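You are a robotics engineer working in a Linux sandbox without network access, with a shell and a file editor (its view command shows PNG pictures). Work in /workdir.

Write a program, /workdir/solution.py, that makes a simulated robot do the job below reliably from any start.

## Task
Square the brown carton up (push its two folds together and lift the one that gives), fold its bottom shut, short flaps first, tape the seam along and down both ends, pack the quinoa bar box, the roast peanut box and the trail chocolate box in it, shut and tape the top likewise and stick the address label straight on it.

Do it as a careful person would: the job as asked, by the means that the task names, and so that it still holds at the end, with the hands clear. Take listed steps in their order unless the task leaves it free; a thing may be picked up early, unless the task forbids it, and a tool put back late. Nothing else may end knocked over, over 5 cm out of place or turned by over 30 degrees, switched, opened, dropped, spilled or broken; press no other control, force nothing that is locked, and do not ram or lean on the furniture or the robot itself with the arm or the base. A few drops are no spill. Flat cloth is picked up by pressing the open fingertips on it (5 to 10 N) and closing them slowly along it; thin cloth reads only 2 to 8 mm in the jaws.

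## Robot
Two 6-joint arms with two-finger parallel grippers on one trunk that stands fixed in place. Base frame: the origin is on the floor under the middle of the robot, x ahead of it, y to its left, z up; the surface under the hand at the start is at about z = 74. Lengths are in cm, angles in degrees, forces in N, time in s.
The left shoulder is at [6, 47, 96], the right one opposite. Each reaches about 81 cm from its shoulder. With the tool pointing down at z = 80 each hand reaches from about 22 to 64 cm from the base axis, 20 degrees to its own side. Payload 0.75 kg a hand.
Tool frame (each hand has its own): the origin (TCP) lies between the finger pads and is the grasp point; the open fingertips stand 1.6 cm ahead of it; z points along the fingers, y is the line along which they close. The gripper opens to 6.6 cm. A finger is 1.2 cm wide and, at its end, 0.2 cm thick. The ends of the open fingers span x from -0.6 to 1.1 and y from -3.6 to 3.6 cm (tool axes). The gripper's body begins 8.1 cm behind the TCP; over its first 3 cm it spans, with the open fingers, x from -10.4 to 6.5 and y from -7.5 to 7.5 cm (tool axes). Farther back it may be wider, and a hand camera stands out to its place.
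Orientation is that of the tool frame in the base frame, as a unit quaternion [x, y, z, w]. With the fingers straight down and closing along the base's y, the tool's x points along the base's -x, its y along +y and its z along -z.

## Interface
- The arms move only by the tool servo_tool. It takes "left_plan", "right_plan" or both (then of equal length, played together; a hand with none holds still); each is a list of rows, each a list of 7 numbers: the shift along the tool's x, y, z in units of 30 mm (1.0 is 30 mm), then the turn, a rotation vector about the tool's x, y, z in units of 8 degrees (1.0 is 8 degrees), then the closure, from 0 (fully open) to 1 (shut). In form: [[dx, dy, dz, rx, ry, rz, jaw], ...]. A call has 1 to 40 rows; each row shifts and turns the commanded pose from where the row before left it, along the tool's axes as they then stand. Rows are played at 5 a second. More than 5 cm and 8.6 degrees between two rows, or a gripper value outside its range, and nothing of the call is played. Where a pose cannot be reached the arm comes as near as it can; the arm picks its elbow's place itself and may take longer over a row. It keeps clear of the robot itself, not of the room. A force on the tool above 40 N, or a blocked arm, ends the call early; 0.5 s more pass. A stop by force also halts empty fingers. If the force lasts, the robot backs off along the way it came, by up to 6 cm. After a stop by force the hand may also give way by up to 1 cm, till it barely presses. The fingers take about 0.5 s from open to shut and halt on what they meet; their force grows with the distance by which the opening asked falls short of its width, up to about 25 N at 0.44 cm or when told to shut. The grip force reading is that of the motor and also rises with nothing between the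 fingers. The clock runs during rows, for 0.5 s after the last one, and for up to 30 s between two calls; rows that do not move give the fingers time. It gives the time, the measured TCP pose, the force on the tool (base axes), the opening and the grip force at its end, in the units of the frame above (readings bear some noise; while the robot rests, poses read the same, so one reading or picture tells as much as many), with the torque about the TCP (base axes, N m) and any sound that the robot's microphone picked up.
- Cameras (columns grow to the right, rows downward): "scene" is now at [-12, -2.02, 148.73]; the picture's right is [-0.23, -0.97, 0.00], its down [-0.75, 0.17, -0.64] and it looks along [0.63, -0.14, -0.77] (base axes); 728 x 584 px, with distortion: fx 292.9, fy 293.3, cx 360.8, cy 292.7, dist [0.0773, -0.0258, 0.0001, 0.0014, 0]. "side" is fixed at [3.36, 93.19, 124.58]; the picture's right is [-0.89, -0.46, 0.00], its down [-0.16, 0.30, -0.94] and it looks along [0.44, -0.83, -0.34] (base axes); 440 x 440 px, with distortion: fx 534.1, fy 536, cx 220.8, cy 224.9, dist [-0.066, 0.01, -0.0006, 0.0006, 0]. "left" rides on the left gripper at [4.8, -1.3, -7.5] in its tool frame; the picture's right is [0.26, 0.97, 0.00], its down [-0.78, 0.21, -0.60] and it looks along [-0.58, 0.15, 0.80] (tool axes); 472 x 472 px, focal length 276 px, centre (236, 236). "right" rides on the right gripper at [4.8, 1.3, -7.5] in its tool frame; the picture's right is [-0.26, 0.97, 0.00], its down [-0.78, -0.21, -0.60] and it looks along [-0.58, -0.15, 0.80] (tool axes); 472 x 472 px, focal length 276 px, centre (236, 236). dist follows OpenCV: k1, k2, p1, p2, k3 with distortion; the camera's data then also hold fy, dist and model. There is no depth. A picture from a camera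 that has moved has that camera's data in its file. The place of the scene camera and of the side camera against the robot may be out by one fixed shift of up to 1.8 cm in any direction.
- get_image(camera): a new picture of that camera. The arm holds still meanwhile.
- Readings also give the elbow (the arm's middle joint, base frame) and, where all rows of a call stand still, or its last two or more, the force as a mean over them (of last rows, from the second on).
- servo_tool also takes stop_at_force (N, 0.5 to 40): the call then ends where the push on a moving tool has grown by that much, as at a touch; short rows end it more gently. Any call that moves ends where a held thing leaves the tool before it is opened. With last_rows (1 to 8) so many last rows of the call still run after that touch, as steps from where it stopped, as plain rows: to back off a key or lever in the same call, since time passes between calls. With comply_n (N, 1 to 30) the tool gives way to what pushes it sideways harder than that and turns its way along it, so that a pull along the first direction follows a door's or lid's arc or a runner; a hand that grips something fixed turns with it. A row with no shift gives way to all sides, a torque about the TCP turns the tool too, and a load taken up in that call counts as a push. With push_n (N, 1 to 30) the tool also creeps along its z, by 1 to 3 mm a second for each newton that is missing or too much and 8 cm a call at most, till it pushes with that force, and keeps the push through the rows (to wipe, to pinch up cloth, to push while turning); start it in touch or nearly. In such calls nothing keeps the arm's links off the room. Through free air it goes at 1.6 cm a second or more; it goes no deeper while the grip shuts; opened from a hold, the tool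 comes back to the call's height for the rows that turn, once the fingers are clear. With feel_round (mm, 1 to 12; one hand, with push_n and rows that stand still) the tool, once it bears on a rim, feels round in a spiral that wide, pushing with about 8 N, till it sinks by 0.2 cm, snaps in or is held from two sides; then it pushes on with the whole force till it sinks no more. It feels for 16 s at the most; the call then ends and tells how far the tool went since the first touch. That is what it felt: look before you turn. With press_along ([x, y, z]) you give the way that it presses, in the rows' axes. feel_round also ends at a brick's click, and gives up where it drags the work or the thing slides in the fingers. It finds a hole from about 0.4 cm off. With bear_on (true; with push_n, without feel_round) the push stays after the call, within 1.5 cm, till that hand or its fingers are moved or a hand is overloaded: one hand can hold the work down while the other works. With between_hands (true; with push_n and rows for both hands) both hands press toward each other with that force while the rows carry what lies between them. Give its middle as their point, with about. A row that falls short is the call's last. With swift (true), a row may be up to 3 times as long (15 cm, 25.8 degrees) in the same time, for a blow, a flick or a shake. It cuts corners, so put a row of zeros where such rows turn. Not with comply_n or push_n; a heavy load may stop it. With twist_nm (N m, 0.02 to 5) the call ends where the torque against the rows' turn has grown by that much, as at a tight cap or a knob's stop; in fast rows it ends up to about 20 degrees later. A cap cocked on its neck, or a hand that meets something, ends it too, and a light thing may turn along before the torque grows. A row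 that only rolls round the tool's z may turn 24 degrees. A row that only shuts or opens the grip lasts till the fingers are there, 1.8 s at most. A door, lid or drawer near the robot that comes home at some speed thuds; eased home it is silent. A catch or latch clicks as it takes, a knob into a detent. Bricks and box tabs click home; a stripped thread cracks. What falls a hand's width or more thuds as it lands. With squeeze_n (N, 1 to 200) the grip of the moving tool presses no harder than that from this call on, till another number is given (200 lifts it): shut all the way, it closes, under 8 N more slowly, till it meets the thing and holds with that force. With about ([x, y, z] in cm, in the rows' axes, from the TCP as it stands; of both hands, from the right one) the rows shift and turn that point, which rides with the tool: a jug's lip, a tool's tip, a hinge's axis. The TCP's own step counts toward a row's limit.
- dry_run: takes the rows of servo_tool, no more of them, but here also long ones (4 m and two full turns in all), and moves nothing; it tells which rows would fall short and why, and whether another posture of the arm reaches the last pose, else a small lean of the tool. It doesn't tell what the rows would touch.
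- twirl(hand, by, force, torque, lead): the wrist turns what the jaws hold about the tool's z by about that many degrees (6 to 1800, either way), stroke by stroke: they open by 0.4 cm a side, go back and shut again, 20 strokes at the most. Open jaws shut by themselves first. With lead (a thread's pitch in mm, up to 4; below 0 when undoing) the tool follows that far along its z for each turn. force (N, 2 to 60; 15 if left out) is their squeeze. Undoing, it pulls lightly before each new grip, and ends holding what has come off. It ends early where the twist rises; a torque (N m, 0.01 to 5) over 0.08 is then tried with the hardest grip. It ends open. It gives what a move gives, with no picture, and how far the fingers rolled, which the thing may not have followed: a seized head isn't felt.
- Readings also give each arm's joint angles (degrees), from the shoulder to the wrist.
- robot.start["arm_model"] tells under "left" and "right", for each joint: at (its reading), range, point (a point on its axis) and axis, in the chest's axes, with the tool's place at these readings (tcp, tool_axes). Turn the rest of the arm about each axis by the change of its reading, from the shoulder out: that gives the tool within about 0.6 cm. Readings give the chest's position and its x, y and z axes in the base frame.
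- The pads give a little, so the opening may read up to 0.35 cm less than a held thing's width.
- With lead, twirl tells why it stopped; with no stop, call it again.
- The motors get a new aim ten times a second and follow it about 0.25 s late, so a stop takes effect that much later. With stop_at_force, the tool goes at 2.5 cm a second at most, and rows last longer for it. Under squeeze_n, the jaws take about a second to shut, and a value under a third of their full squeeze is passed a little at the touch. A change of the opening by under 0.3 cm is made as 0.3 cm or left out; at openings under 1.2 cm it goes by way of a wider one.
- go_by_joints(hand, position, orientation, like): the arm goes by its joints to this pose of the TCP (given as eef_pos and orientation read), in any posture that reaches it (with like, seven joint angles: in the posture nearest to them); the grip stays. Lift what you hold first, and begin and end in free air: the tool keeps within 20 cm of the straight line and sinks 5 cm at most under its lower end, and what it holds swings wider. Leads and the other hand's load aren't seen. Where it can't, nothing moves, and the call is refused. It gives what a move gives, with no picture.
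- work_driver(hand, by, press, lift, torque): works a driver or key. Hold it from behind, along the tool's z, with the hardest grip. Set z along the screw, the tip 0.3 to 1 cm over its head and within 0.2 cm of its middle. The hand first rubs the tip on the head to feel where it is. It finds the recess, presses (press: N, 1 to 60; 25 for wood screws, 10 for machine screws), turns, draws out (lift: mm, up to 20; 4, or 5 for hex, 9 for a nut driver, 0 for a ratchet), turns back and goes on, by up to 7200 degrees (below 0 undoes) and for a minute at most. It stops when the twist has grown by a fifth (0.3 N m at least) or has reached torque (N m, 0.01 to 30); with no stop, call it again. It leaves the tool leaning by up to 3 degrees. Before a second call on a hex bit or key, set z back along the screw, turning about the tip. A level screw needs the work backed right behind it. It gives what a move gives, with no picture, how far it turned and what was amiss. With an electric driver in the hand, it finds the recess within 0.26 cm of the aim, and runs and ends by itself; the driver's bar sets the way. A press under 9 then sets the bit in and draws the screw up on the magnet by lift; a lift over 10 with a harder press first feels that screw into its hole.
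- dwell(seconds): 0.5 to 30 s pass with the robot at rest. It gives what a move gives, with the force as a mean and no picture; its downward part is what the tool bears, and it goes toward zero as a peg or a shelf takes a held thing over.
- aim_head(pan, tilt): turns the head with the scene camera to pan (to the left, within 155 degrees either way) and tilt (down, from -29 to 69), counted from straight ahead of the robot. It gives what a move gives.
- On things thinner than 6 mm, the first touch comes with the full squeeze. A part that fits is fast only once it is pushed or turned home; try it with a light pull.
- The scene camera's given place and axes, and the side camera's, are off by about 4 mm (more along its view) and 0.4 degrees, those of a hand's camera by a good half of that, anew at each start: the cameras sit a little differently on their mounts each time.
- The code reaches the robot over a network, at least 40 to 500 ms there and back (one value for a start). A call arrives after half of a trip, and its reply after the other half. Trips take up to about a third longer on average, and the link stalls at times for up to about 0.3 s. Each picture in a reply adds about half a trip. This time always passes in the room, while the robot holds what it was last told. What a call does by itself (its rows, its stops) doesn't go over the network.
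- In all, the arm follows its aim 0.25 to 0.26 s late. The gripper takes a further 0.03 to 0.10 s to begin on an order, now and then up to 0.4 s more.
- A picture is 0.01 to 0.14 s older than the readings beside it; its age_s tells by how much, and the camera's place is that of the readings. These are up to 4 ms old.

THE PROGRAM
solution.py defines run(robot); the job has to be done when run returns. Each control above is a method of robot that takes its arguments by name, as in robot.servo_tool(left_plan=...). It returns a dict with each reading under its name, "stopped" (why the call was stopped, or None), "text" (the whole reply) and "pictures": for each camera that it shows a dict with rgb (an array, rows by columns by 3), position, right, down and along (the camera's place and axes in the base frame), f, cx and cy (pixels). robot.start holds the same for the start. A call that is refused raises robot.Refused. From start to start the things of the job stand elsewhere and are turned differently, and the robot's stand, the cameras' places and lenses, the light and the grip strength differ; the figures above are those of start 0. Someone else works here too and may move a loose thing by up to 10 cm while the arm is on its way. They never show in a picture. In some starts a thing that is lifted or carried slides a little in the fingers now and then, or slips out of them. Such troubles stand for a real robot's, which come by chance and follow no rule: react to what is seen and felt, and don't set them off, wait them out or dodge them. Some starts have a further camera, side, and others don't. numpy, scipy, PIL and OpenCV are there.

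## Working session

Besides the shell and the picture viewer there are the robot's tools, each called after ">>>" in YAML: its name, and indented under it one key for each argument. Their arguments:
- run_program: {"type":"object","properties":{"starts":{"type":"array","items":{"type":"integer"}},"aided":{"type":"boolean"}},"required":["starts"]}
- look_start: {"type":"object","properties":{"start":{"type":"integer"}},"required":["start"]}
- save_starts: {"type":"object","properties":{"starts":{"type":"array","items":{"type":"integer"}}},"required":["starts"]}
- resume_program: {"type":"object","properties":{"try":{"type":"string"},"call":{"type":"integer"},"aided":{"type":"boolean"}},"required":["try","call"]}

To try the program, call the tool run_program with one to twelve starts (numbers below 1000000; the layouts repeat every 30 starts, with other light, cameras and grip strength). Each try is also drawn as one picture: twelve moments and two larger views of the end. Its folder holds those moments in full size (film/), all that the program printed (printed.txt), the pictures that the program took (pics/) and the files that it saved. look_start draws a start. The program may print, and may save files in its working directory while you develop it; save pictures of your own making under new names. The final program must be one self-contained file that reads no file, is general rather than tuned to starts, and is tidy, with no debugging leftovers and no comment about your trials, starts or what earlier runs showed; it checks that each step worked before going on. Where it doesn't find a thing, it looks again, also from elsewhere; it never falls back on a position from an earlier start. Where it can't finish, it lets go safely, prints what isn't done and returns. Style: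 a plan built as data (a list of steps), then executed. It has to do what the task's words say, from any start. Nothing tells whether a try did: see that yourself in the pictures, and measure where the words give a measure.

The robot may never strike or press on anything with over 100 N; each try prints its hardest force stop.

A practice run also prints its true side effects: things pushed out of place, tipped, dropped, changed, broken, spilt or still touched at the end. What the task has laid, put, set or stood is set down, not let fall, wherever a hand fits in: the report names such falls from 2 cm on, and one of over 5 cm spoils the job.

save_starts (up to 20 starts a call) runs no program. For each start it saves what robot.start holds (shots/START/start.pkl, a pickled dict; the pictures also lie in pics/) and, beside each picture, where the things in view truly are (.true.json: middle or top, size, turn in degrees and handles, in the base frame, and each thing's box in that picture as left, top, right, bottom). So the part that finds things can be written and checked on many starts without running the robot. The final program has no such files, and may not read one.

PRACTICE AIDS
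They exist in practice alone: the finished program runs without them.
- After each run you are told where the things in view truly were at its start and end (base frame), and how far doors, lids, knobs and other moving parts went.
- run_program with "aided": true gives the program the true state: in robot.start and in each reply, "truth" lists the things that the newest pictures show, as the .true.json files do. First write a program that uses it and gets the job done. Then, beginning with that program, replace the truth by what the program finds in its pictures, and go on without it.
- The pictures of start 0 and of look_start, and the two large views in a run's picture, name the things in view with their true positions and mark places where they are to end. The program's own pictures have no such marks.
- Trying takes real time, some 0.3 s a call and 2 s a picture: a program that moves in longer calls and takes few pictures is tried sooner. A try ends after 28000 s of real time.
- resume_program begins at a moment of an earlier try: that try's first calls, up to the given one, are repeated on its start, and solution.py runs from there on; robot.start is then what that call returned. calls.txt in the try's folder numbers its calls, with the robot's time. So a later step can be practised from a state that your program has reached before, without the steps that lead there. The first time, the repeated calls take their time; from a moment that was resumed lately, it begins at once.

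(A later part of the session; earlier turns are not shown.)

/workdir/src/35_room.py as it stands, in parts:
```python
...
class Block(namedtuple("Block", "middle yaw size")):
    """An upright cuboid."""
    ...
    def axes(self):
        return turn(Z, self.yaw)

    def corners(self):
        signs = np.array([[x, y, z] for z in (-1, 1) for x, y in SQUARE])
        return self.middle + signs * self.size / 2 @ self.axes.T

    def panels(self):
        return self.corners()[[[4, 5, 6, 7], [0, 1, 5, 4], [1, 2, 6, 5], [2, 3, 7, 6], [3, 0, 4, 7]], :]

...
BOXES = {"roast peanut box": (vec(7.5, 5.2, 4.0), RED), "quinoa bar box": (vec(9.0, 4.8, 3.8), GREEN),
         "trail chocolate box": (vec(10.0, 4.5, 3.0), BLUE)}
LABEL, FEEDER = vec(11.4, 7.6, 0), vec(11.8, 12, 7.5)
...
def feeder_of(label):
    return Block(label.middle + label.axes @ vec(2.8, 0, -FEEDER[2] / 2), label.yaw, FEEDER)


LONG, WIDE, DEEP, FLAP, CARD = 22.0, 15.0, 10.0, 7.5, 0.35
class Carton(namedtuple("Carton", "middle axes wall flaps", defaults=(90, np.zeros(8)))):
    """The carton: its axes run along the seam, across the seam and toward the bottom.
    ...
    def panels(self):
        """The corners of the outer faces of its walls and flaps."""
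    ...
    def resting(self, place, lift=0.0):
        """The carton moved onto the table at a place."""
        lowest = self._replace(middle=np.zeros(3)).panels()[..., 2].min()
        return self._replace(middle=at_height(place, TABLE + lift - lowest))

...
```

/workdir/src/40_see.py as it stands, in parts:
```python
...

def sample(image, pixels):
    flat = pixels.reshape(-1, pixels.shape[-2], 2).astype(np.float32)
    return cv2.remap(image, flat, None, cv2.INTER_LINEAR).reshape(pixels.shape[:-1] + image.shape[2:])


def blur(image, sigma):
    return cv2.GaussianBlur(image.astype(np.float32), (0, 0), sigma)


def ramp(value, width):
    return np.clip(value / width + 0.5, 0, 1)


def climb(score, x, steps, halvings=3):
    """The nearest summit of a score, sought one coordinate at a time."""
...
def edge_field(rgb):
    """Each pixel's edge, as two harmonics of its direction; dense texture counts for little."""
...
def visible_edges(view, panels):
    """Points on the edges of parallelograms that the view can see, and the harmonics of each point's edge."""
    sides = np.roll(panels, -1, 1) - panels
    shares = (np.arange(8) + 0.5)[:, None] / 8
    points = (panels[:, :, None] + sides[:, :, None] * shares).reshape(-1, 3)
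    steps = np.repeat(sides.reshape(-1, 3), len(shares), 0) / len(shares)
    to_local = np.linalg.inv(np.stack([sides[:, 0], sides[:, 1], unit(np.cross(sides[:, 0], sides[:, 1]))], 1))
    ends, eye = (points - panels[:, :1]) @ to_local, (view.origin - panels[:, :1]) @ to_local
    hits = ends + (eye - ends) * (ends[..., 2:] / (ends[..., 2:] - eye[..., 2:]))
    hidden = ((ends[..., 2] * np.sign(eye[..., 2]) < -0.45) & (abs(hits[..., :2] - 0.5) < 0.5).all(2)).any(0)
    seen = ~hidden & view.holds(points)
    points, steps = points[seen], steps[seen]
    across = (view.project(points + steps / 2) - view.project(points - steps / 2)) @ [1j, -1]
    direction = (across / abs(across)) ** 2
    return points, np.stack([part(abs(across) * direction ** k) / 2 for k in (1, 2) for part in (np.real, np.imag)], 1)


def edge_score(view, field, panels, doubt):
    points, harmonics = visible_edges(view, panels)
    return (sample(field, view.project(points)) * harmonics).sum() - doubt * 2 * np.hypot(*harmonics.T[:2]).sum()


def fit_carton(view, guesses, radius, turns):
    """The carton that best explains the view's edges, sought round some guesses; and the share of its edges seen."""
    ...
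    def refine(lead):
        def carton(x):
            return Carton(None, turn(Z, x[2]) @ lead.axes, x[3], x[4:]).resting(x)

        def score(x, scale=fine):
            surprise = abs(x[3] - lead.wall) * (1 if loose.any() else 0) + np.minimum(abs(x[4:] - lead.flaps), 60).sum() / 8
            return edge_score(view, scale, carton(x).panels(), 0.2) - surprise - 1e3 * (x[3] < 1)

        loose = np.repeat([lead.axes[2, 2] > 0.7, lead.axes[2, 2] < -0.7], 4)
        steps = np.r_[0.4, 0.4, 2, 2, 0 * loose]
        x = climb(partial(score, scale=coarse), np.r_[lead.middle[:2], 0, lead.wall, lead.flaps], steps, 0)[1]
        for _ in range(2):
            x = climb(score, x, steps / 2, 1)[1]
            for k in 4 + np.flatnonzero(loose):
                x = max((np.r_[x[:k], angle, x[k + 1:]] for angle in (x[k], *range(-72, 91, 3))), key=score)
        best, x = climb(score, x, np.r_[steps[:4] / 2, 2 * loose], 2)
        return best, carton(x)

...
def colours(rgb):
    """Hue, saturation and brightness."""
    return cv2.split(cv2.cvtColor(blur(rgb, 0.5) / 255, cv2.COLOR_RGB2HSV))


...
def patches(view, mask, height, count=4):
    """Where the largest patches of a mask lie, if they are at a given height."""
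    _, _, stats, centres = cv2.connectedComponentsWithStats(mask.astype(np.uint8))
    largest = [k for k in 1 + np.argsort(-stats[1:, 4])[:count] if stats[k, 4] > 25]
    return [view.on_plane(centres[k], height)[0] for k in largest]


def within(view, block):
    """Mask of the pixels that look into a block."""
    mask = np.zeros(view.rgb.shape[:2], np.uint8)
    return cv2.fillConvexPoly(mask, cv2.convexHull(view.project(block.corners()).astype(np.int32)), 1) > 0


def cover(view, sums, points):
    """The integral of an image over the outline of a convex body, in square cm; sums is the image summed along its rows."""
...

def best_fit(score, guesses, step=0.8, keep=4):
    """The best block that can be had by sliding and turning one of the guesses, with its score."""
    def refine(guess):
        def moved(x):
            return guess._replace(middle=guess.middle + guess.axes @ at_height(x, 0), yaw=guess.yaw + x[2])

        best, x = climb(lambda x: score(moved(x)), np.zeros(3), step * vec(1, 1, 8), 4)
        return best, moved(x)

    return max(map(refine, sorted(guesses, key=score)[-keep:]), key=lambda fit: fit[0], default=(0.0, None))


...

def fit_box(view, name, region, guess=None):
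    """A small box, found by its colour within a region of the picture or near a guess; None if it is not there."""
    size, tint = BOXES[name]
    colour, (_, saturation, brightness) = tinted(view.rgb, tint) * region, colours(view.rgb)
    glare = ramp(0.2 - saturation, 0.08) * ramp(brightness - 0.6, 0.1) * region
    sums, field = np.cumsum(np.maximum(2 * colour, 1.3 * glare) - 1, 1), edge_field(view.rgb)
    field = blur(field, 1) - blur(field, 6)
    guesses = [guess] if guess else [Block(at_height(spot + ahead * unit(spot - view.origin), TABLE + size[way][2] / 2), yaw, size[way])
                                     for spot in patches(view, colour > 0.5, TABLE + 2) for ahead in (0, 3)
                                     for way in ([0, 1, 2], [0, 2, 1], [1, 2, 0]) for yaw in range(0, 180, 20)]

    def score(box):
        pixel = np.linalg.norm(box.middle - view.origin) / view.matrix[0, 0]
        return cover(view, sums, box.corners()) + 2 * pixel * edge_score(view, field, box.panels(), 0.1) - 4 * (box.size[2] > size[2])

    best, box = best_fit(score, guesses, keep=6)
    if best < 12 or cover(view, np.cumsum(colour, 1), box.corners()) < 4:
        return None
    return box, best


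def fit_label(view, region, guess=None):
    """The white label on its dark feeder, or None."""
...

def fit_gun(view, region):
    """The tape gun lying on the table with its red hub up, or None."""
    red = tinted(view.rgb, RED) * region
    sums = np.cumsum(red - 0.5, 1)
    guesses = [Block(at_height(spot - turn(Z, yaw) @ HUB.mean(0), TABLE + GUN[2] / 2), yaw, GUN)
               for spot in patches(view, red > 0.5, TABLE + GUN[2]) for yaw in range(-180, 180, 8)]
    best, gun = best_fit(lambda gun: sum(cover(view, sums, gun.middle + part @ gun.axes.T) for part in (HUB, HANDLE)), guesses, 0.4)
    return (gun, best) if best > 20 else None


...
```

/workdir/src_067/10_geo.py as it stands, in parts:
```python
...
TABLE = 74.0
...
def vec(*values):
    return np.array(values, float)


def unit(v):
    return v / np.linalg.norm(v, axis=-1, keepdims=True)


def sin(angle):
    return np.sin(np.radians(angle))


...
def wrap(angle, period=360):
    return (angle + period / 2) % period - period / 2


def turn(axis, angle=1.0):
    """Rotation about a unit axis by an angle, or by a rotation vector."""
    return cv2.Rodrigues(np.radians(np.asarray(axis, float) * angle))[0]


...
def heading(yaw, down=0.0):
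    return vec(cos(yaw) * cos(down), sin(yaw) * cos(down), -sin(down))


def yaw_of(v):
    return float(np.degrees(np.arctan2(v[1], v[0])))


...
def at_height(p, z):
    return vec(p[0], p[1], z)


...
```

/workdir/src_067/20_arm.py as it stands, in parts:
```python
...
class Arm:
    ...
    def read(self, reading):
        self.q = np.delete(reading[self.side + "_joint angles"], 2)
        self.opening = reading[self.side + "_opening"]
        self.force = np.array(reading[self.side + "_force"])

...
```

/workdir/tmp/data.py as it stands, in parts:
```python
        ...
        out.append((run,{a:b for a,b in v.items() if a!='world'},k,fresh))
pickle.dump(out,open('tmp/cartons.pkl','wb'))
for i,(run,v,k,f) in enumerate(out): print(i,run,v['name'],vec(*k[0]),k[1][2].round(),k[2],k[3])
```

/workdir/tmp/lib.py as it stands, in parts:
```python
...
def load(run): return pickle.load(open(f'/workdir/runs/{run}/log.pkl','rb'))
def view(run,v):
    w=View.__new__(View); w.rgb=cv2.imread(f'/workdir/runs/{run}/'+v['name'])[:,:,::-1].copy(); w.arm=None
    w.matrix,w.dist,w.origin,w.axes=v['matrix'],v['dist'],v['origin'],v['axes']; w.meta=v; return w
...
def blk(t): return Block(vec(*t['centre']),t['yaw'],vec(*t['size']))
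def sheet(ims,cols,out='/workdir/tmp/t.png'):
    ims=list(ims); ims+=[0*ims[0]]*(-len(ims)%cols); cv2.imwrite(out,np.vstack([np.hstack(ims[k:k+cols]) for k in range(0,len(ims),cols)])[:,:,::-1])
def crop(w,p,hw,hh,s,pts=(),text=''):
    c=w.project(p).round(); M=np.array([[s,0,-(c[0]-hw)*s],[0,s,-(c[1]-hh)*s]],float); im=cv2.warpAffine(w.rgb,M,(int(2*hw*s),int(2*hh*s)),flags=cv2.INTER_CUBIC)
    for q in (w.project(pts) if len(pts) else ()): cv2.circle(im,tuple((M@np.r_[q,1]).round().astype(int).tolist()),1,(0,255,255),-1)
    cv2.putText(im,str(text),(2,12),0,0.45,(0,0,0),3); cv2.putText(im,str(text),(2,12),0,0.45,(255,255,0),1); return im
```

```bash
cd /workdir && (OMP_NUM_THREADS=1 python3 tmp/tc.py $(seq 0 2 62) > tmp/a.txt & OMP_NUM_THREADS=1 python3 tmp/tc.py $(seq 1 2 62) > tmp/b.txt; wait); sort -n tmp/a.txt tmp/b.txt | sed 's/ [0-9.]*s$//; s/  */ /g'
```

```text
0 022 029s d [ 0.5 -0.5 -0.2] yaw -1.0 wall -1.0 q 0.49 []
1 022 075s d [ 0.1 -0.4 -0.1] yaw -0.0 wall -0.5 q 0.46 []
2 022 096s d [ 0. -0.4 -0. ] yaw 0.2 wall 0.0 q 0.45 []
3 026 125srest d [-0.2 -0.3 -0. ] yaw -0.1 wall 0.4 q 0.53 []
4 027 138sup d [-0.1 -0.2 -0. ] yaw -0.5 wall 0.5 q 0.56 []
5 028 128s d [-0.2 -0.3 -0. ] yaw 0.0 wall 0.7 q 0.53 []
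6 032 179s d [ 0.2 -0.3 -0.1] yaw -0.9 wall 0.6 q 0.63 []
7 034 139s d [ 0.2 1.1 -0.1] yaw 0.1 wall 10.4 q 0.50 [87]
8 034 147s d [ 0.1 -0.2 -0.1] yaw -0.2 wall -0.3 q 0.59 []
9 034 157s d [ 0.4 0.1 -0.1] yaw 0.8 wall -2.2 q 0.54 [98]
10 040 147s d [ 0.1 -0.2 -0.1] yaw -0.0 wall 0.5 q 0.59 []
11 040 157s d [ 0.2 -0.3 -0.1] yaw -0.0 wall -0.7 q 0.59 [4]
12 041 139s d [ 0.2 1.1 -0.1] yaw -0.6 wall 10.9 q 0.49 [86]
13 041 151s d [ 0.1 -0.2 -0.1] yaw -1.3 wall 1.6 q 0.58 [-1]
14 041 161s d [ 0.2 -0.3 -0.1] yaw 0.0 wall -1.0 q 0.62 []
15 042 139s d [ 0.2 1.1 -0.1] yaw -0.5 wall 10.9 q 0.50 [86]
16 042 152s d [ 0.3 -0.3 -0.1] yaw -0.8 wall -0.0 q 0.52 []
17 042 162s d [ 0.2 -0.3 -0.1] yaw 0.2 wall -1.0 q 0.55 [4]
18 044 139s d [ 0.2 1.2 -0.1] yaw -0.4 wall 10.9 q 0.49 [86]
19 044 180s d [ 0.2 -0.3 -0.1] yaw -1.1 wall -0.4 q 0.58 []
20 046 190s d [ 0.2 -0.2 -0.1] yaw -0.0 wall -0.9 q 0.60 [3]
21 051 272s d [ 0.3 -0.3 -0.1] yaw -0.8 wall -0.7 q 0.56 []
22 052 287s d [ 0.3 -0.5 0.4] yaw -1.3 wall 2.6 q 0.44 []
23 052 299s d [0.3 0.1 0.1] yaw 2.2 wall 4.6 q 0.36 [-1]
24 053 387s d [ 0.4 -0.1 0.1] yaw -0.3 wall 0.8 q 0.45 [1]
25 053 397s d [ 0.2 -0.3 0.1] yaw 0.4 wall 0.6 q 0.45 []
26 053 445s d [ 0.3 -0.2 0.1] yaw -0.5 wall 0.6 q 0.45 []
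27 053 455s d [-0. -0.3 0.1] yaw -0.5 wall 1.1 q 0.52 []
28 057 588s d [ 0.1 -0.3 0.1] yaw -0.4 wall 0.8 q 0.59 []
29 058 029s d [ 0.6 -0.4 -0.2] yaw -0.1 wall -1.0 q 0.55 []
30 058 075s d [ 0.5 -0.4 -0.2] yaw -0.0 wall -1.0 q 0.45 []
31 058 082s d [ 0.5 -0.3 -0.2] yaw -0.8 wall -1.0 q 0.46 []
32 058 029s d [-0. 0. -0.2] yaw -0.6 wall -1.0 q 0.51 []
33 058 081s d [-0.5 0.2 -0.2] yaw 0.1 wall -1.0 q 0.53 []
34 058 104srest d [-0.5 0.5 0. ] yaw -0.1 wall -0.1 q 0.51 []
35 058 115s d [-0.7 0.5 0.1] yaw -0.6 wall 0.9 q 0.50 []
36 058 051s d [ 0.2 -0.3 -0.2] yaw -0.2 wall -1.0 q 0.51 []
37 058 075s d [-0.3 -0. -0.1] yaw 0.8 wall -0.2 q 0.48 []
38 058 098srest d [-0.5 0.3 -0. ] yaw 0.2 wall -3.2 q 0.47 []
39 058 109s d [-0.3 0.8 -0.1] yaw 0.7 wall 5.7 q 0.58 [89]
40 058 157s d [-0.2 0.1 -0.1] yaw 0.2 wall 1.1 q 0.64 []
41 058 167s d [-0.1 -0. -0.1] yaw 0.2 wall -0.7 q 0.62 []
42 059 029s d [ 0.6 -0.4 -0.2] yaw -0.4 wall -1.0 q 0.56 []
43 059 078s d [ 0.5 -0.4 -0.2] yaw 0.1 wall -1.0 q 0.49 []
44 059 088s d [ 0.5 -0.3 -0.2] yaw 0.3 wall -1.0 q 0.45 []
45 059 108s d [ 0.3 -0.3 -0.2] yaw -0.7 wall -1.0 q 0.56 []
46 059 125srest d [ 0.4 -0.3 -0.1] yaw -0.7 wall -0.5 q 0.52 []
47 060 110s d [ 0.4 -0.3 -0.2] yaw -0.5 wall -1.0 q 0.55 []
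48 064 121sopen d [ 0.4 -0.3 -0.1] yaw -0.5 wall -0.7 q 0.52 []
49 064 136srest d [ 0.1 -0.2 -0. ] yaw 0.2 wall -0.2 q 0.49 []
50 064 147s d [ 0.3 -0.1 -0.1] yaw -0.4 wall 0.5 q 0.60 [0]
51 064 195s d [ 0.4 -0.1 -0.1] yaw -0.6 wall -0.4 q 0.62 [3]
52 064 205s d [ 0.3 -0.2 -0.1] yaw 0.7 wall -0.9 q 0.53 [6]
53 066 243s d [ 0.6 -0.2 -0.1] yaw 0.4 wall -0.9 q 0.63 []
54 066 291s d [ 0.5 -0.2 -0.1] yaw -0.1 wall -0.6 q 0.60 []
55 066 306s d [ 0.6 -0.1 -0.1] yaw -0.4 wall -0.6 q 0.49 []
56 066 319s d [ 0.5 -0.1 0.1] yaw 0.3 wall 0.2 q 0.45 [0]
57 066 394s d [ 0.6 -0.2 0.1] yaw -0.2 wall -0.8 q 0.38 [-1]
58 066 404s d [ 0.7 -0.1 0.1] yaw -1.3 wall -0.8 q 0.48 [0]
59 066 452s d [ 0.7 -0.3 0.1] yaw 0.5 wall 1.8 q 0.50 []
60 066 462s d [ 0.2 -0.1 0.1] yaw 0.4 wall 0.5 q 0.52 [4]
61 066 500s d [ 0.2 -0.2 0.1] yaw -0.1 wall 0.5 q 0.58 []
62 066 547s d [ 0.2 -0. 0.1] yaw -0.0 wall 1.9 q 0.65 [-1 4]
```

```bash
cd /workdir && cat > tmp/x.py <<'E'
exec(open('tmp/lib.py').read())
ims=[]
for run in ('022_start3','058_start1','058_start7','059_start0','066_start0','053_start3'):
    n=0
    for v in load(run)['views']:
        T=v.get('truth',{}); W=v.get('world',{})
        if not W.get('head',np.zeros(1)).any() or 'corner' not in W: continue
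        c=W['corner']; w=view(run,v); out=f"{run[:3]} {v['name'][:-4]}"; all_=np.ones(w.rgb.shape[:2],bool)
        if (not v['side'] and n==0) or 'high' in v['name']:
            g=fit_gun(w,within(w,Block(c+vec(21,-55,2),0,vec(42,110,4)))); tg=T.get('red tape gun'); n=1
            if tg: out+=f" gun{(g[0].middle-tg['centre'])[:2]}{g[0].yaw-tg['yaw']:.1f} q{g[1]:.0f}"
            if not v['side']:
              for k in BOXES:
                b=fit_box(w,k,within(w,Block(c+vec(17,-40,2),0,vec(34,80,4)))&~within(w,g[0])); t=T.get(k)
                out+=f" |{(b[0].middle-t['centre'])[:2]}{wrap(b[0].yaw-t['yaw'],180):.0f} q{b[1]:.0f}" if b and t else ' |none'
            print(out)
        elif v['side']=='left' and v.get('step','').startswith(('set_aside','pack')) and v['gap']['left']>6.4:
            k=next(k for k in BOXES if k.split()[0] in v['step']); t=T.get(k)
            if not t: continue
            g=blk(t); b=fit_box(w,k,all_,g._replace(middle=g.middle+vec(.7,-.6,0),yaw=g.yaw+5))
            print(out,k[:6],f"{(b[0].middle-t['centre'])[:2]}{wrap(b[0].yaw-t['yaw'],180):.1f} q{b[1]:.0f}" if b else None)
            if b: ims.append(crop(w,w.origin+w.axes[:,2],236,236,.6,visible_edges(w,b[0].panels())[0],out))
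        elif 'label' in v['name']:
            t=T['address label']; b=fit_label(w,all_,Block(vec(*t['centre'])+vec(.6,.5,0),t['yaw']+93,LABEL)); print(out,f"{(b[0].middle-t['centre'])[:2]}{wrap(b[0].yaw-t['yaw']-90,180):.1f} q{b[1]:.0f}")
            ims.append(crop(w,w.origin+w.axes[:,2],236,236,.6,visible_edges(w,np.r_[b[0].corners()[None,4:],feeder_of(b[0]).panels()])[0],out))
sheet(ims,6)
E
python3 tmp/x.py
```

```text
022 029s gun[ 0.1 -0.2]-0.6 q35 |[ 0.5 -0.2]-0 q90 |[ 0.4 -0.2]-0 q106 |[ 0.5 -0.3]-0 q80
022 031l roast  [1.  0.3]11.8 q39
022 042l quinoa [ 0.9 -0.7]-1.0 q78
022 059l trail  [ 1.  -1.3]5.4 q45
058 029s gun[-0.   0.4]0.2 q36 |[-0.3  0.3]0 q77 |[-0.3  0.3]1 q113 |[-0.4  0.4]-1 q81
058 031l roast  [-0.4  0.1]0.2 q98
058 048l quinoa [-0.3  0.2]0.2 q123
058 065l trail  [-0.2 -1.3]4.6 q32
058 029s gun[0.2 0.2]0.2 q33 |[-0.2  0.1]0 q92 |[-0.3  0.1]-0 q107 |[-0.1  0.2]-0 q89
058 031l roast  [1.2 0.8]-0.2 q44
058 042l quinoa [0.7 0.1]-0.2 q75
058 059l trail  [0.  0.2]1.0 q120
058 205rhigh gun[0.6 0.3]0.6 q35
059 029s gun[ 0.6 -0.3]-0.4 q36 |[ 0.5 -0.2]-2 q103 |[ 0.5 -0.1]0 q120 |[ 0.5 -0.2]-0 q86
059 031l roast  [ 0.6 -0.3]-0.6 q106
059 042l quinoa [ 0.5 -0.2]0.6 q129
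059 059l trail  [ 0.6 -0.3]-0.2 q89
066 235s gun[ 0.6 -0.3]-0.4 q35 |[ 0.6 -0.1]0 q81 |[ 0.6 -0.2]0 q129 |[ 0.6 -0.2]0 q89
066 237rhigh gun[ 0.5 -0.2]0.0 q36
066 333l quinoa [ 0.7 -0.3]-0.2 q122
066 350l roast  [ 0.7 -0.7]-0.2 q64
066 367l trail  [ 0.7 -1. ]0.2 q71
066 494rhigh gun[ 0.6 -0.2]-0.4 q37
066 554llabel [ 0.5 -0.4]-1.0 q66
053 299s gun[ 0.  -0.1]-0.8 q34 |[ 0.7 -0.2]-0 q93 |[ 0.6 -0.3]0 q140 |[ 0.6 -0.4]-1 q111
053 313l quinoa [ 0.5 -0.5]-0.6 q127
053 330l roast  [ 0.5 -0.4]-1.4 q122
053 343l roast  [ 0.4 -0.3]-1.0 q117
053 360l trail  [ 0.5 -0.6]-0.6 q117
```

View /workdir/tmp/t.png

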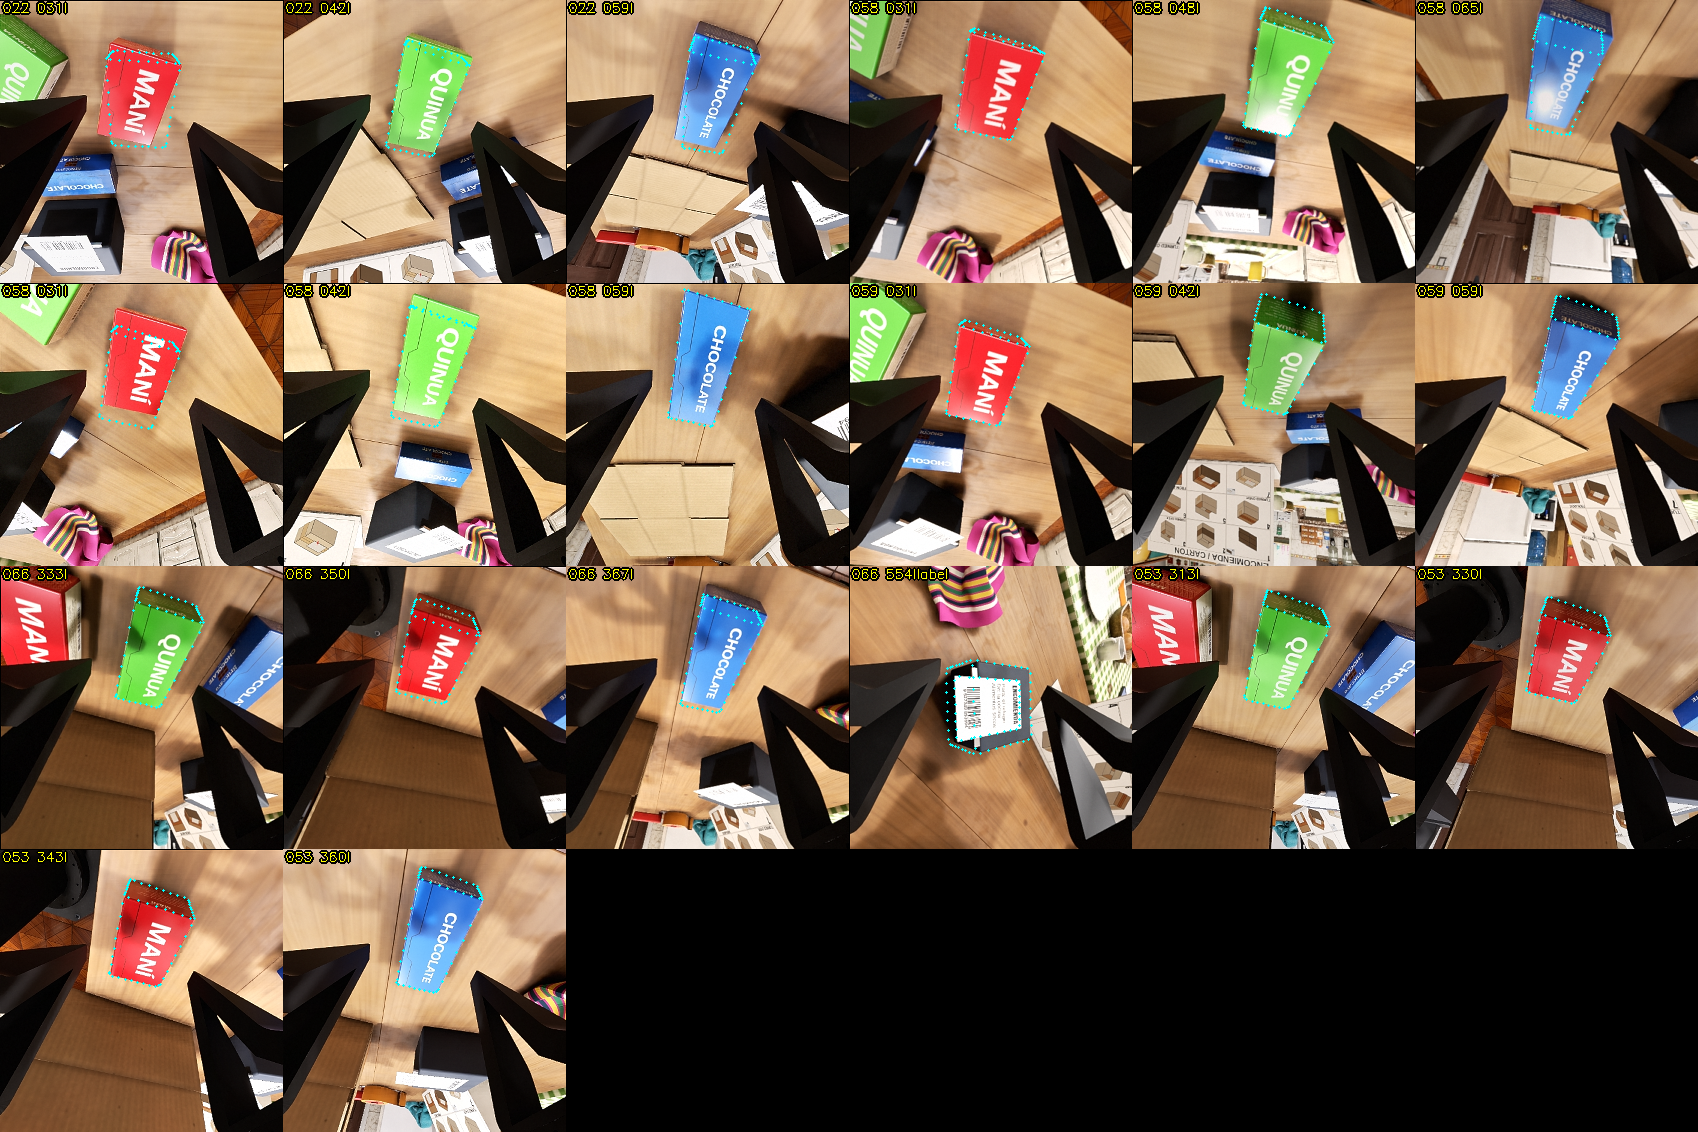

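```bash
cd /workdir && python3 tmp/tc.py 7 39 23
```

```text
7 034 139s d [ 0.2  1.1 -0.1] yaw -0.5 wall 10.9 q 0.50 [88] 4.0s
23 052 299s d [ 0.2 -0.2  0.1] yaw -0.1 wall 2.6 q 0.37 [0] 4.1s
39 058 109s d [-0.2  0.8 -0.1] yaw 0.3 wall 6.2 q 0.58 [0] 3.9s
```

View /workdir/tmp/t.png

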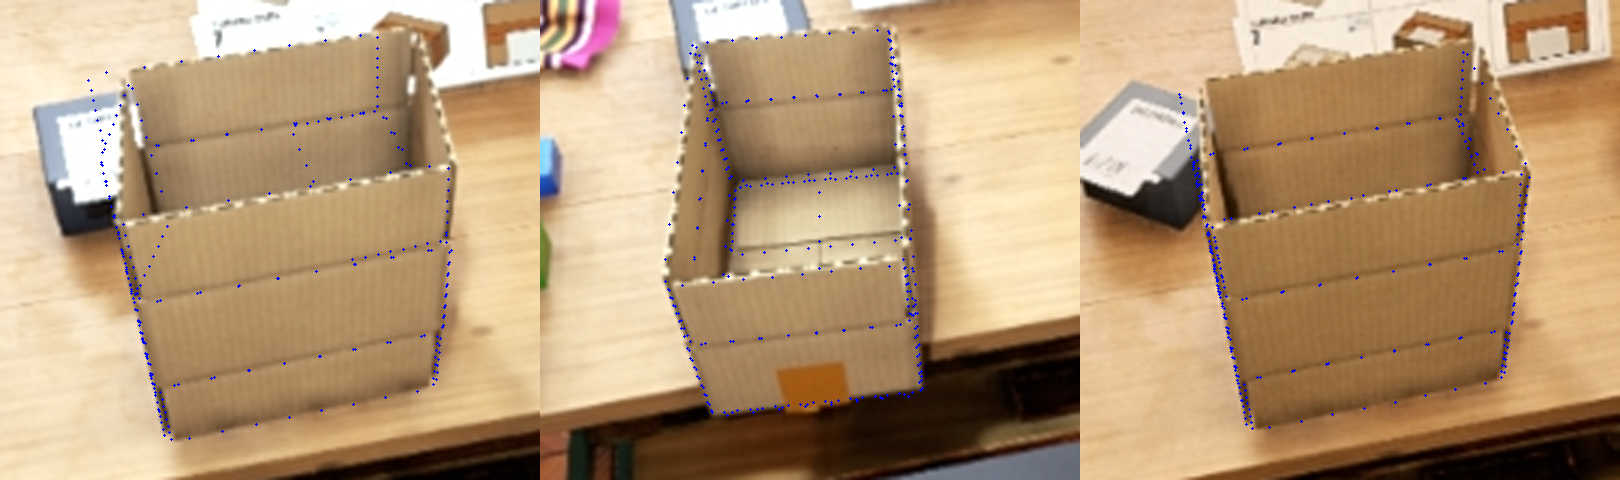

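```bash
cd /workdir && python3 - <<'E'
s=open('src/40_see.py').read()
s=s.replace('''            x = climb(score, x, steps / 2, 1)[1]
''','''            x = climb(score, x, steps / 2, 1)[1]
            x = max((x + angle * np.r_[lead.axes[:2, 0] * pivot * sin(1), 0, 1, np.zeros(8)]
                     for pivot in (-WIDE / 2, WIDE / 2) for angle in range(-14, 15)), key=score)
''')
s=s.replace('''def fit_box(view, name, region, guess=None):
    """A small box, found by its colour within a region of the picture or near a guess; None if it is not there."""''','''def edge_length(view, spot):
    """Gives a function that tells how many cm of some panels' edges are seen, for things about as far away as a spot."""
    pixel, field = np.linalg.norm(spot - view.origin) / view.matrix[0, 0], edge_field(view.rgb)
    sigma = max(0.2 / pixel, 1)
    field = blur(field, sigma) - blur(field, 6 * sigma)
    return lambda panels: pixel * edge_score(view, field, panels, 0.1 / sigma)


def fit_box(view, name, region):
    """A small box, found by its colour within a region of the picture; None if it is not there."""''')
i=s.index('    sums, field = np.cumsum(np.maximum(2 * colour'); j=s.index('def fit_gun(')
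s=s[:i]+'''    spots = patches(view, colour > 0.5, TABLE + 2)
    if not spots:
        return None
    sums, edges = np.cumsum(np.maximum(2 * colour, 1.3 * glare) - 1, 1), edge_length(view, spots[0])
    guesses = [Block(at_height(spot + ahead * unit(spot - view.origin), TABLE + size[way][2] / 2), yaw, size[way])
               for spot, ahead, way, yaw in product(spots, (0, 3), ([0, 1, 2], [0, 2, 1], [1, 2, 0]), range(0, 180, 20))]
    best, box = best_fit(lambda box: cover(view, sums, box.corners()) + 2 * edges(box.panels()) - 5 * (box.size[2] > size[2]), guesses)
    return box if best > 25 and cover(view, np.cumsum(colour, 1), box.corners()) > 4 else None


def fit_label(view, region):
    """The white label on its dark feeder, or None."""
    _, saturation, brightness = colours(view.rgb)
    white, dark = ramp(0.2 - saturation, 0.06) * ramp(brightness - 0.65, 0.1), ramp(0.55 - brightness, 0.1)
    spots = patches(view, (blur(white, 2) > 0.5) & region, TABLE + FEEDER[2], 6)
    if not spots:
        return None
    whites, darks, edges = np.cumsum(white - 0.5, 1), np.cumsum(dark, 1), edge_length(view, spots[0])

    def score(label):
        corners = label.corners()
        border = cover(view, darks, feeder_of(label).corners()) - cover(view, darks, corners)
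        return cover(view, whites, corners) + border / 8 + 2 * edges(corners[None, 4:])

    best, label = best_fit(score, [Block(spot - back * heading(yaw), yaw, LABEL) for spot, back, yaw in product(spots, (0, 2), range(-60, 61, 10))])
    return label if best > 42 else None


'''+s[j:]
s=s.replace("return (gun, best) if best > 20 else None","return gun if best > 24 else None").replace("step=0.8, keep=4","step=0.8").replace("[-keep:]","[-8:]")
open('src/40_see.py','w').write(s)
E
(OMP_NUM_THREADS=1 python3 tmp/tc.py 7 9 12 22 2 3 > tmp/a.txt & OMP_NUM_THREADS=1 python3 tmp/tc.py 15 18 23 38 39 48 > tmp/b.txt; wait); sort -n tmp/a.txt tmp/b.txt | sed 's/  */ /g'
sed -i "s/b=fit_box(w,k,all_,g._replace(middle=g.middle+vec(.7,-.6,0),yaw=g.yaw+5))/b=fit_box(w,k,all_)/; s/,Block(vec(\*t\['centre'\])+vec(.6,.5,0),t\['yaw'\]+93,LABEL))/)/; s/\([bg]\)\[0\]/\1/g; s/ q{[bg]\[1\]:.0f}/ q{Q[-1]:.0f}/g; s/^ims=\[\]/ims=[];Q=[];_b=best_fit\ndef best_fit(*a): r=_b(*a); Q.append(r[0]); return r/" tmp/x.py; python3 tmp/x.py | grep "l " | paste - - -
```

```text
2 022 096s d [ 0.1 -0.4 -0.1] yaw -0.0 wall -0.2 q 0.45 [] 3.1s
3 026 125srest d [-0.2 -0.3 -0. ] yaw -0.1 wall 0.4 q 0.53 [] 3.1s
7 034 139s d [ 0.2 1.1 -0.1] yaw -0.5 wall 10.9 q 0.50 [86] 4.5s
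9 034 157s d [ 0.3 -0. -0.1] yaw 0.1 wall -1.4 q 0.50 [99] 5.0s
12 041 139s d [ 0.2 1.1 -0.1] yaw 0.0 wall 10.2 q 0.50 [88] 5.2s
15 042 139s d [ 0.2 1.1 -0.1] yaw -0.5 wall 10.9 q 0.50 [88] 5.0s
18 044 139s d [ 0.2 1.1 -0.1] yaw -0.3 wall 10.4 q 0.50 [87] 4.8s
22 052 287s d [ 0.3 -0.5 0.4] yaw -1.3 wall 2.6 q 0.44 [] 1.8s
23 052 299s d [0.3 0.1 0.1] yaw 2.0 wall 4.3 q 0.36 [-1] 4.5s
38 058 098srest d [-0.5 0.3 -0. ] yaw 0.3 wall -3.2 q 0.47 [] 3.1s
39 058 109s d [-0.3 0.8 -0.1] yaw 0.3 wall 6.2 q 0.59 [0] 4.7s
48 064 121sopen d [ 0.3 -0.3 -0.1] yaw -0.5 wall -0.7 q 0.52 [] 3.4s
022 031l roast  [ 0.5 -0.3]-0.6 q95	022 042l quinoa [ 0.5 -0.3]-0.8 q113	022 059l trail  [ 0.4 -0.5]-1.0 q89
058 031l roast  [-0.3  0.1]0.4 q107	058 048l quinoa [-0.3  0.2]0.2 q111	Traceback (most recent call last):
  File "/workdir/tmp/x.py", line 21, in <module>
    g=blk(t); b=fit_box(w,k,all_)
                ~~~~~~~^^^^^^^^^^
  File "<string>", line 703, in fit_box
  File "/workdir/tmp/x.py", line 3, in best_fit
    def best_fit(*a): r=_b(*a); Q.append(r[0]); return r
                        ~~^^^^
  File "<string>", line 673, in best_fit
  File "<string>", line 703, in <lambda>
  File "<string>", line 689, in <lambda>
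  File "<string>", line 589, in edge_score
  File "<string>", line 531, in sample
ValueError: cannot reshape array of size 0 into shape (0,2)
```

```bash
cd /workdir && cp tmp/x.py tmp/th.py && python3 - <<'E'
s=open('src/40_see.py').read()
s=s.replace('''def sample(image, pixels):
''','''def sample(image, pixels):
    if not pixels.size:
        return np.zeros(pixels.shape[:-1] + image.shape[2:])
''')
open('src/40_see.py','w').write(s)
E
cat > tmp/x.py <<'E'
exec(open('tmp/lib.py').read())
D=pickle.load(open('tmp/cartons.pkl','rb')); ims=[]
for i in (7,):
    run,v,k,fresh=D[i]; w=view(run,v); t=Carton(vec(*k[0]),*k[1:]); t=t.resting(t.middle+vec(.2,-.3,0)); field=edge_field(w.rgb); fine=1.4*(blur(field,.8)-blur(field,5))
    f,q=fit_carton(w,[t],0,[0]); print(t.wall,f.wall,f.flaps,edge_score(w,fine,t.panels(),.2),edge_score(w,fine,f.panels(),.2))
    print([round(edge_score(w,fine,t._replace(wall=t.wall+a,middle=t.middle-t.axes[:,0]*7.5*sin(a)).panels(),.2)) for a in range(-6,15)])
    ims.append(crop(w,t.middle,80,80,4,visible_edges(w,t.panels())[0])); w.rgb=np.dstack([np.hypot(field[...,0],field[...,1])*150]*3).clip(0,255).astype(np.uint8); ims.append(crop(w,t.middle,80,80,4))
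sheet(ims,2)
E
python3 tmp/x.py
```

```text
83.1 81.1 [ 7.5 -2.5  0.   3.   0.   0.   0.   0. ] 421.0936863274204 512.5563713892785
[312, 366, 416, 443, 445, 444, 421, 394, 372, 361, 369, 381, 376, 356, 364, 382, 441, 453, 417, 364, 336]
```

View /workdir/tmp/t.png

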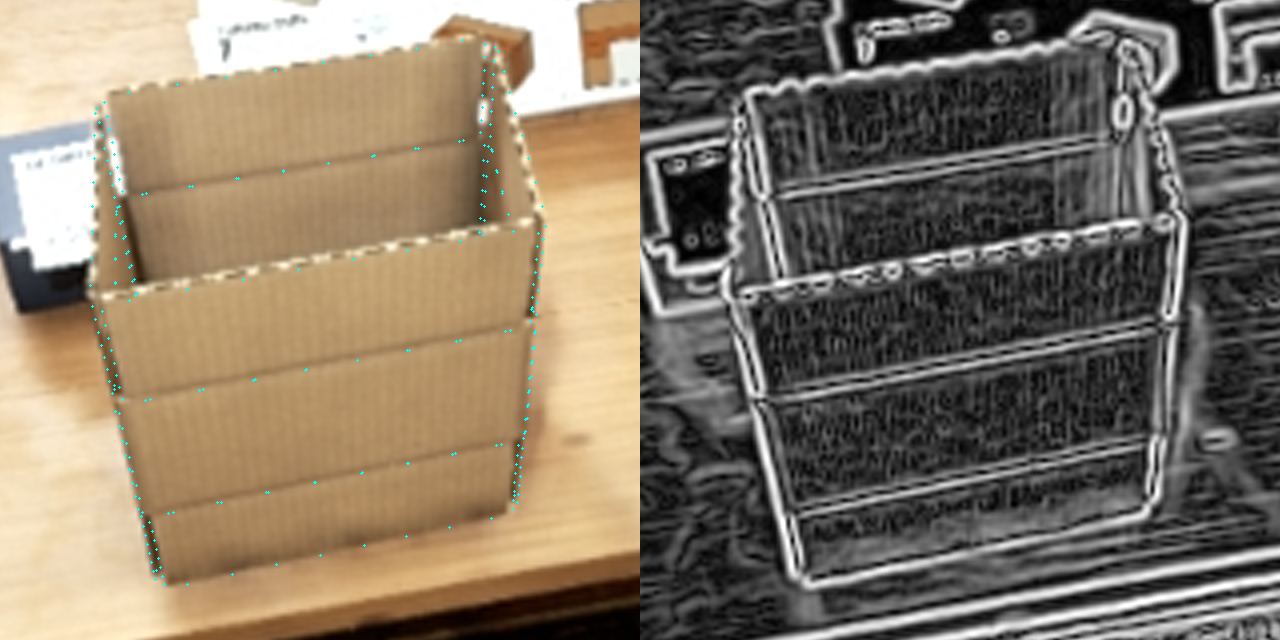

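```bash
cd /workdir && python3 - <<'E'
s=open('src/40_see.py').read()
s=s.replace('''    points, steps = points[seen], steps[seen]
''','''    facing = abs(eye[:, 0, 2]) / np.linalg.norm(view.origin - panels[:, 0], axis=1)
    points, steps = points[seen], (steps * np.repeat(np.interp(facing, [0, 0.2], [0.3, 1]), 4 * len(shares))[:, None])[seen]
''')
s=s.replace('''and the harmonics of each point's edge."""''','''and the harmonics of each point's edge.

    A panel that is seen edge-on counts for less, since its edges fall together.
    """''')
open('src/40_see.py','w').write(s)
E
(OMP_NUM_THREADS=1 python3 tmp/tc.py $(seq 0 2 62) > tmp/a.txt & OMP_NUM_THREADS=1 python3 tmp/tc.py $(seq 1 2 62) > tmp/b.txt; wait); sort -n tmp/a.txt tmp/b.txt | sed 's/ [0-9.]*s$//; s/  */ /g; s/ [0-9]* [0-9]*s[a-z]* d//; s/yaw //; s/wall //; s/q //' | paste - - -; python3 tmp/th.py | grep "l " | paste - - -
```

```text
0 [ 0.5 -0.5 -0.2] -1.0 -1.0 0.49 []	1 [ 0.1 -0.4 -0.1] -0.0 -0.5 0.46 []	2 [ 0. -0.4 -0. ] 0.2 0.0 0.45 []
3 [-0.2 -0.3 -0. ] -0.3 0.4 0.54 []	4 [-0.1 -0.3 -0. ] -0.5 0.8 0.57 []	5 [-0.2 -0.3 -0. ] -0.2 0.9 0.54 []
6 [ 0.2 -0.3 -0.1] -0.9 0.3 0.60 []	7 [ 0.2 -0.7 -0.1] -0.4 -3.1 0.52 [0]	8 [ 0.1 -0.2 -0.1] -0.2 -0.3 0.59 []
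9 [ 0.3 -0.1 -0.1] -0.2 -1.2 0.55 [100]	10 [ 0.1 -0.2 -0.1] -0.0 -0.3 0.59 []	11 [ 0.3 -0.3 -0.1] -0.0 -0.4 0.59 [3]
12 [ 0.2 -0.5 -0.1] -0.3 -2.1 0.51 [0]	13 [ 0.1 -0.4 -0.1] -1.3 0.6 0.56 [1]	14 [ 0.2 -0.3 -0.1] 0.0 -1.0 0.62 []
15 [ 0.1 -0.7 -0.1] -0.5 -2.8 0.52 [0]	16 [ 0.2 -0.3 -0.1] -0.8 -0.0 0.53 []	17 [ 0.2 -0.3 -0.1] 0.2 -1.5 0.57 [5]
18 [ 0.2 -0.6 -0.1] -0.4 -3.1 0.52 [0]	19 [ 0.2 -0.3 -0.1] -1.1 -0.2 0.58 []	20 [ 0.2 -0.2 -0.1] -0.0 -0.9 0.60 [3]
21 [ 0.3 -0.3 -0.1] -0.8 -0.4 0.56 []	22 [ 0.3 -0.5 0.4] -1.3 2.6 0.45 []	23 [0.3 0. 0.1] 1.2 3.6 0.39 [0]
24 [ 0.4 -0.1 0.1] -0.6 0.6 0.44 [1]	25 [ 0.2 -0.3 0.1] 0.4 0.6 0.45 []	26 [ 0.2 -0.2 0.1] -0.0 1.1 0.48 []
27 [-0.1 -0.3 0.1] -0.8 0.8 0.51 []	28 [ 0. -0.3 0.1] -0.4 0.8 0.59 []	29 [ 0.6 -0.4 -0.2] -0.1 -1.0 0.55 []
30 [ 0.5 -0.4 -0.2] -0.0 -1.0 0.45 []	31 [ 0.5 -0.3 -0.2] -0.8 -1.0 0.46 []	32 [-0. 0. -0.2] -0.6 -1.0 0.51 []
33 [-0.5 0.2 -0.2] 0.1 -1.0 0.53 []	34 [-0.5 0.5 0. ] -0.1 -0.1 0.51 []	35 [-0.7 0.5 0.1] -0.6 0.9 0.50 []
36 [ 0.2 -0.3 -0.2] -0.2 -1.0 0.51 []	37 [-0.3 -0. -0.1] 0.8 -0.2 0.48 []	38 [-0.5 -0. -0. ] -0.3 0.5 0.49 []
39 [-0.2 -0.1 -0.1] 0.7 -1.3 0.55 [-1]	40 [-0.2 0.1 -0.1] 0.2 0.6 0.64 []	41 [-0.1 -0. -0.1] 0.2 -0.7 0.62 []
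42 [ 0.6 -0.4 -0.2] -0.4 -1.0 0.56 []	43 [ 0.5 -0.4 -0.2] 0.1 -1.0 0.49 []	44 [ 0.5 -0.3 -0.2] 0.3 -1.0 0.45 []
45 [ 0.3 -0.3 -0.2] -0.7 -1.0 0.56 []	46 [ 0.4 -0.3 -0.1] -0.7 -0.5 0.52 []	47 [ 0.4 -0.3 -0.2] -0.5 -1.0 0.55 []
48 [ 0.3 -0.3 0. ] -0.5 -0.2 0.52 []	49 [ 0.2 -0.1 -0. ] -0.0 -0.5 0.49 []	50 [ 0.2 -0. -0.1] -0.6 0.8 0.57 [1]
51 [ 0.4 -0.1 -0.1] -0.6 -0.2 0.58 [2]	52 [ 0.3 -0.1 -0.1] 0.4 -1.2 0.52 [5]	53 [ 0.6 -0.2 -0.1] 0.4 -0.9 0.63 []
54 [ 0.5 -0.3 -0.1] 0.4 -0.6 0.58 []	55 [ 0.6 -0. -0.1] -0.4 -0.6 0.51 []	56 [ 0.5 -0.1 0.1] 0.1 -0.6 0.44 [0]
57 [ 0.7 -0.2 0.1] -0.4 -0.8 0.37 [0]	58 [ 0.7 -0. 0.1] -1.0 -1.0 0.44 [0]	59 [ 0.6 -0.2 0.1] 1.2 2.0 0.49 []
60 [ 0.2 -0.1 0.1] 0.4 0.5 0.52 [4]	61 [ 0.1 -0.1 0.1] -0.1 1.0 0.58 []	62 [ 0.2 -0. 0.1] -0.0 1.9 0.65 [-1 4]
022 031l roast  [ 0.5 -0.3]-0.6 q89	022 042l quinoa [ 0.5 -0.3]-0.8 q103	022 059l trail  [ 0.4 -0.5]-1.0 q84
058 031l roast  [-0.3  0.1]0.4 q97	058 048l quinoa [-0.3  0.2]0.2 q104	058 065l trail  [-0.3  0. ]0.0 q69
058 031l roast  [-0.1  0.1]0.4 q92	058 042l quinoa [-0.1  0.1]0.2 q98	058 059l trail  [0.  0.2]0.8 q93
059 031l roast  [ 0.6 -0.2]-0.6 q92	059 042l quinoa [ 0.6 -0.2]0.0 q105	059 059l trail  [ 0.6 -0.3]0.4 q73
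066 333l quinoa [ 0.7 -0.3]0.4 q97	066 350l roast  [ 0.6 -0.2]-0.4 q96	066 367l trail  [ 0.7 -0.3]-1.2 q89
066 554llabel [ 0.6 -0.4]-0.8 q64	053 313l quinoa [ 0.6 -0.5]-0.4 q97	053 330l roast  [ 0.5 -0.4]-0.8 q95
053 343l roast  [ 0.4 -0.3]-0.6 q94	053 360l trail  [ 0.6 -0.6]0.0 q83	
```

```bash
cd /workdir && cat > tmp/x.py <<'E'
exec(open('tmp/lib.py').read())
from multiprocessing import Pool
cv2.setNumThreads(1)
def one(a):
    run,v=a; w=view(run,v); _,m,A=v['world']['carton'][:3]; c=v['truth']['brown carton']; yaw=wrap(c['yaw']-130,180)+130
    g=Carton(m,A,87.5,np.r_[[90]*4,[90*(A[2,2]<0)]*4]); f,q=fit_carton(w,[g],1,[0]); t=vec(*c['centre']); n=heading(yaw+90); t=t+n*7.67*np.sign((m-t)@n)
    return f"{run[:3]} {v['name'][:-4]} old {((m-t)@turn(Z,yaw))[:2]} new {((f.middle-t)@turn(Z,yaw))[:2]} {wrap(yaw_of(f.axes[:,0])-yaw,180):.1f} q{q:.2f}"
J=[(run,v) for run in ('051_start3','055_start3','066_start0') for v in load(run)['views'] if v['side'] is None and v['step'].startswith('tape') and v['name'][4:-4] in('','top') and 'brown carton' in v['truth'] and (run<'066' or v['name']<'3')]
for o in Pool(2).map(one,J): print(o)
D=pickle.load(open('tmp/cartons.pkl','rb'))
def two(i):
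    run,v,k,fresh=D[i]; w=view(run,v); t=Carton(vec(*k[0]),*k[1:]); up=slice(0,4) if t.axes[2,2]>0 else slice(4,8); fl=t.flaps.copy(); fl[up]=0
    f,q=fit_carton(w,[t._replace(flaps=fl)],3,[0]); g,q2=fit_carton(w,[t._replace(middle=t.middle+vec(3,-7,0),axes=turn(Z,25)@t.axes)],2,[0])
    return f'{i} {t.flaps[up].round()} {f.flaps[up].round()} q {q:.2f} false {q2:.2f}'
for o in Pool(2).map(two,[19,20,24,25,26,27,40,41,51,52,57,58,59,60,61]): print(o)
E
OMP_NUM_THREADS=1 python3 tmp/x.py
```

```text
051 232s old [-0.6  0.3] new [-0.8 -0. ] -0.5 q0.57
051 236s old [-0.3  0. ] new [-0.8  0.1] -0.8 q0.48
051 250stop old [-0.4  0.1] new [-0.9  0. ] -0.8 q0.47
055 497s old [0.2 0.1] new [0.1 0.2] -0.5 q0.57
055 501s old [ 0.3 -0. ] new [0.  0.3] -1.0 q0.56
055 509stop old [ 0.3 -0. ] new [-0.   0.3] -1.5 q0.48
066 243s old [0.2 0. ] new [-0.4 -0.4] 0.5 q0.60
066 247s old [ 0.2 -0.1] new [-0.3 -0.2] 0.0 q0.52
066 261stop old [ 0.1 -0.1] new [-0.6 -0.4] -0.2 q0.41
19 [-0. -0. 94. 93.] [ 2. -2. 88.  7.] q 0.56 false 0.10
20 [-1.  0. 89. 88.] [ 2. -1. 94. 22.] q 0.60 false 0.20
24 [-4. -1.  0.  0.] [ 1.  0. -4.  5.] q 0.44 false 0.17
25 [ 0. -1.  0.  0.] [ 5. -4. -1.  0.] q 0.45 false 0.10
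26 [ 2. -1. 96. 94.] [ 3. -4. 46. 99.] q 0.47 false 0.08
27 [-0. -1. 95. 94.] [ 2. -2. 20. -6.] q 0.53 false 0.19
40 [-1. -0. 89. 91.] [ 2. -3. 92. 94.] q 0.62 false 0.18
41 [-1. -0. 84. 89.] [ 0. -1. 89. 24.] q 0.62 false 0.24
51 [-1. -0. 89. 84.] [ 2. -2. 91. 88.] q 0.56 false 0.07
52 [ 0. -0. 89. 84.] [ 2. -0. 92. 30.] q 0.54 false 0.16
57 [-4. -4. -1.  0.] [ 1. -4. -5.  4.] q 0.37 false 0.19
58 [ 0. -4. -1.  0.] [ 2. 91.  8.  0.] q 0.45 false 0.10
59 [ 1. -4. 81. 89.] [-0. -4. 90. 92.] q 0.47 false 0.08
60 [ 0. -4. 81. 89.] [ 4. -0.  2. 92.] q 0.51 false 0.17
61 [51. 12. 86. 89.] [50. 12. 38. 92.] q 0.56 false 0.13
```

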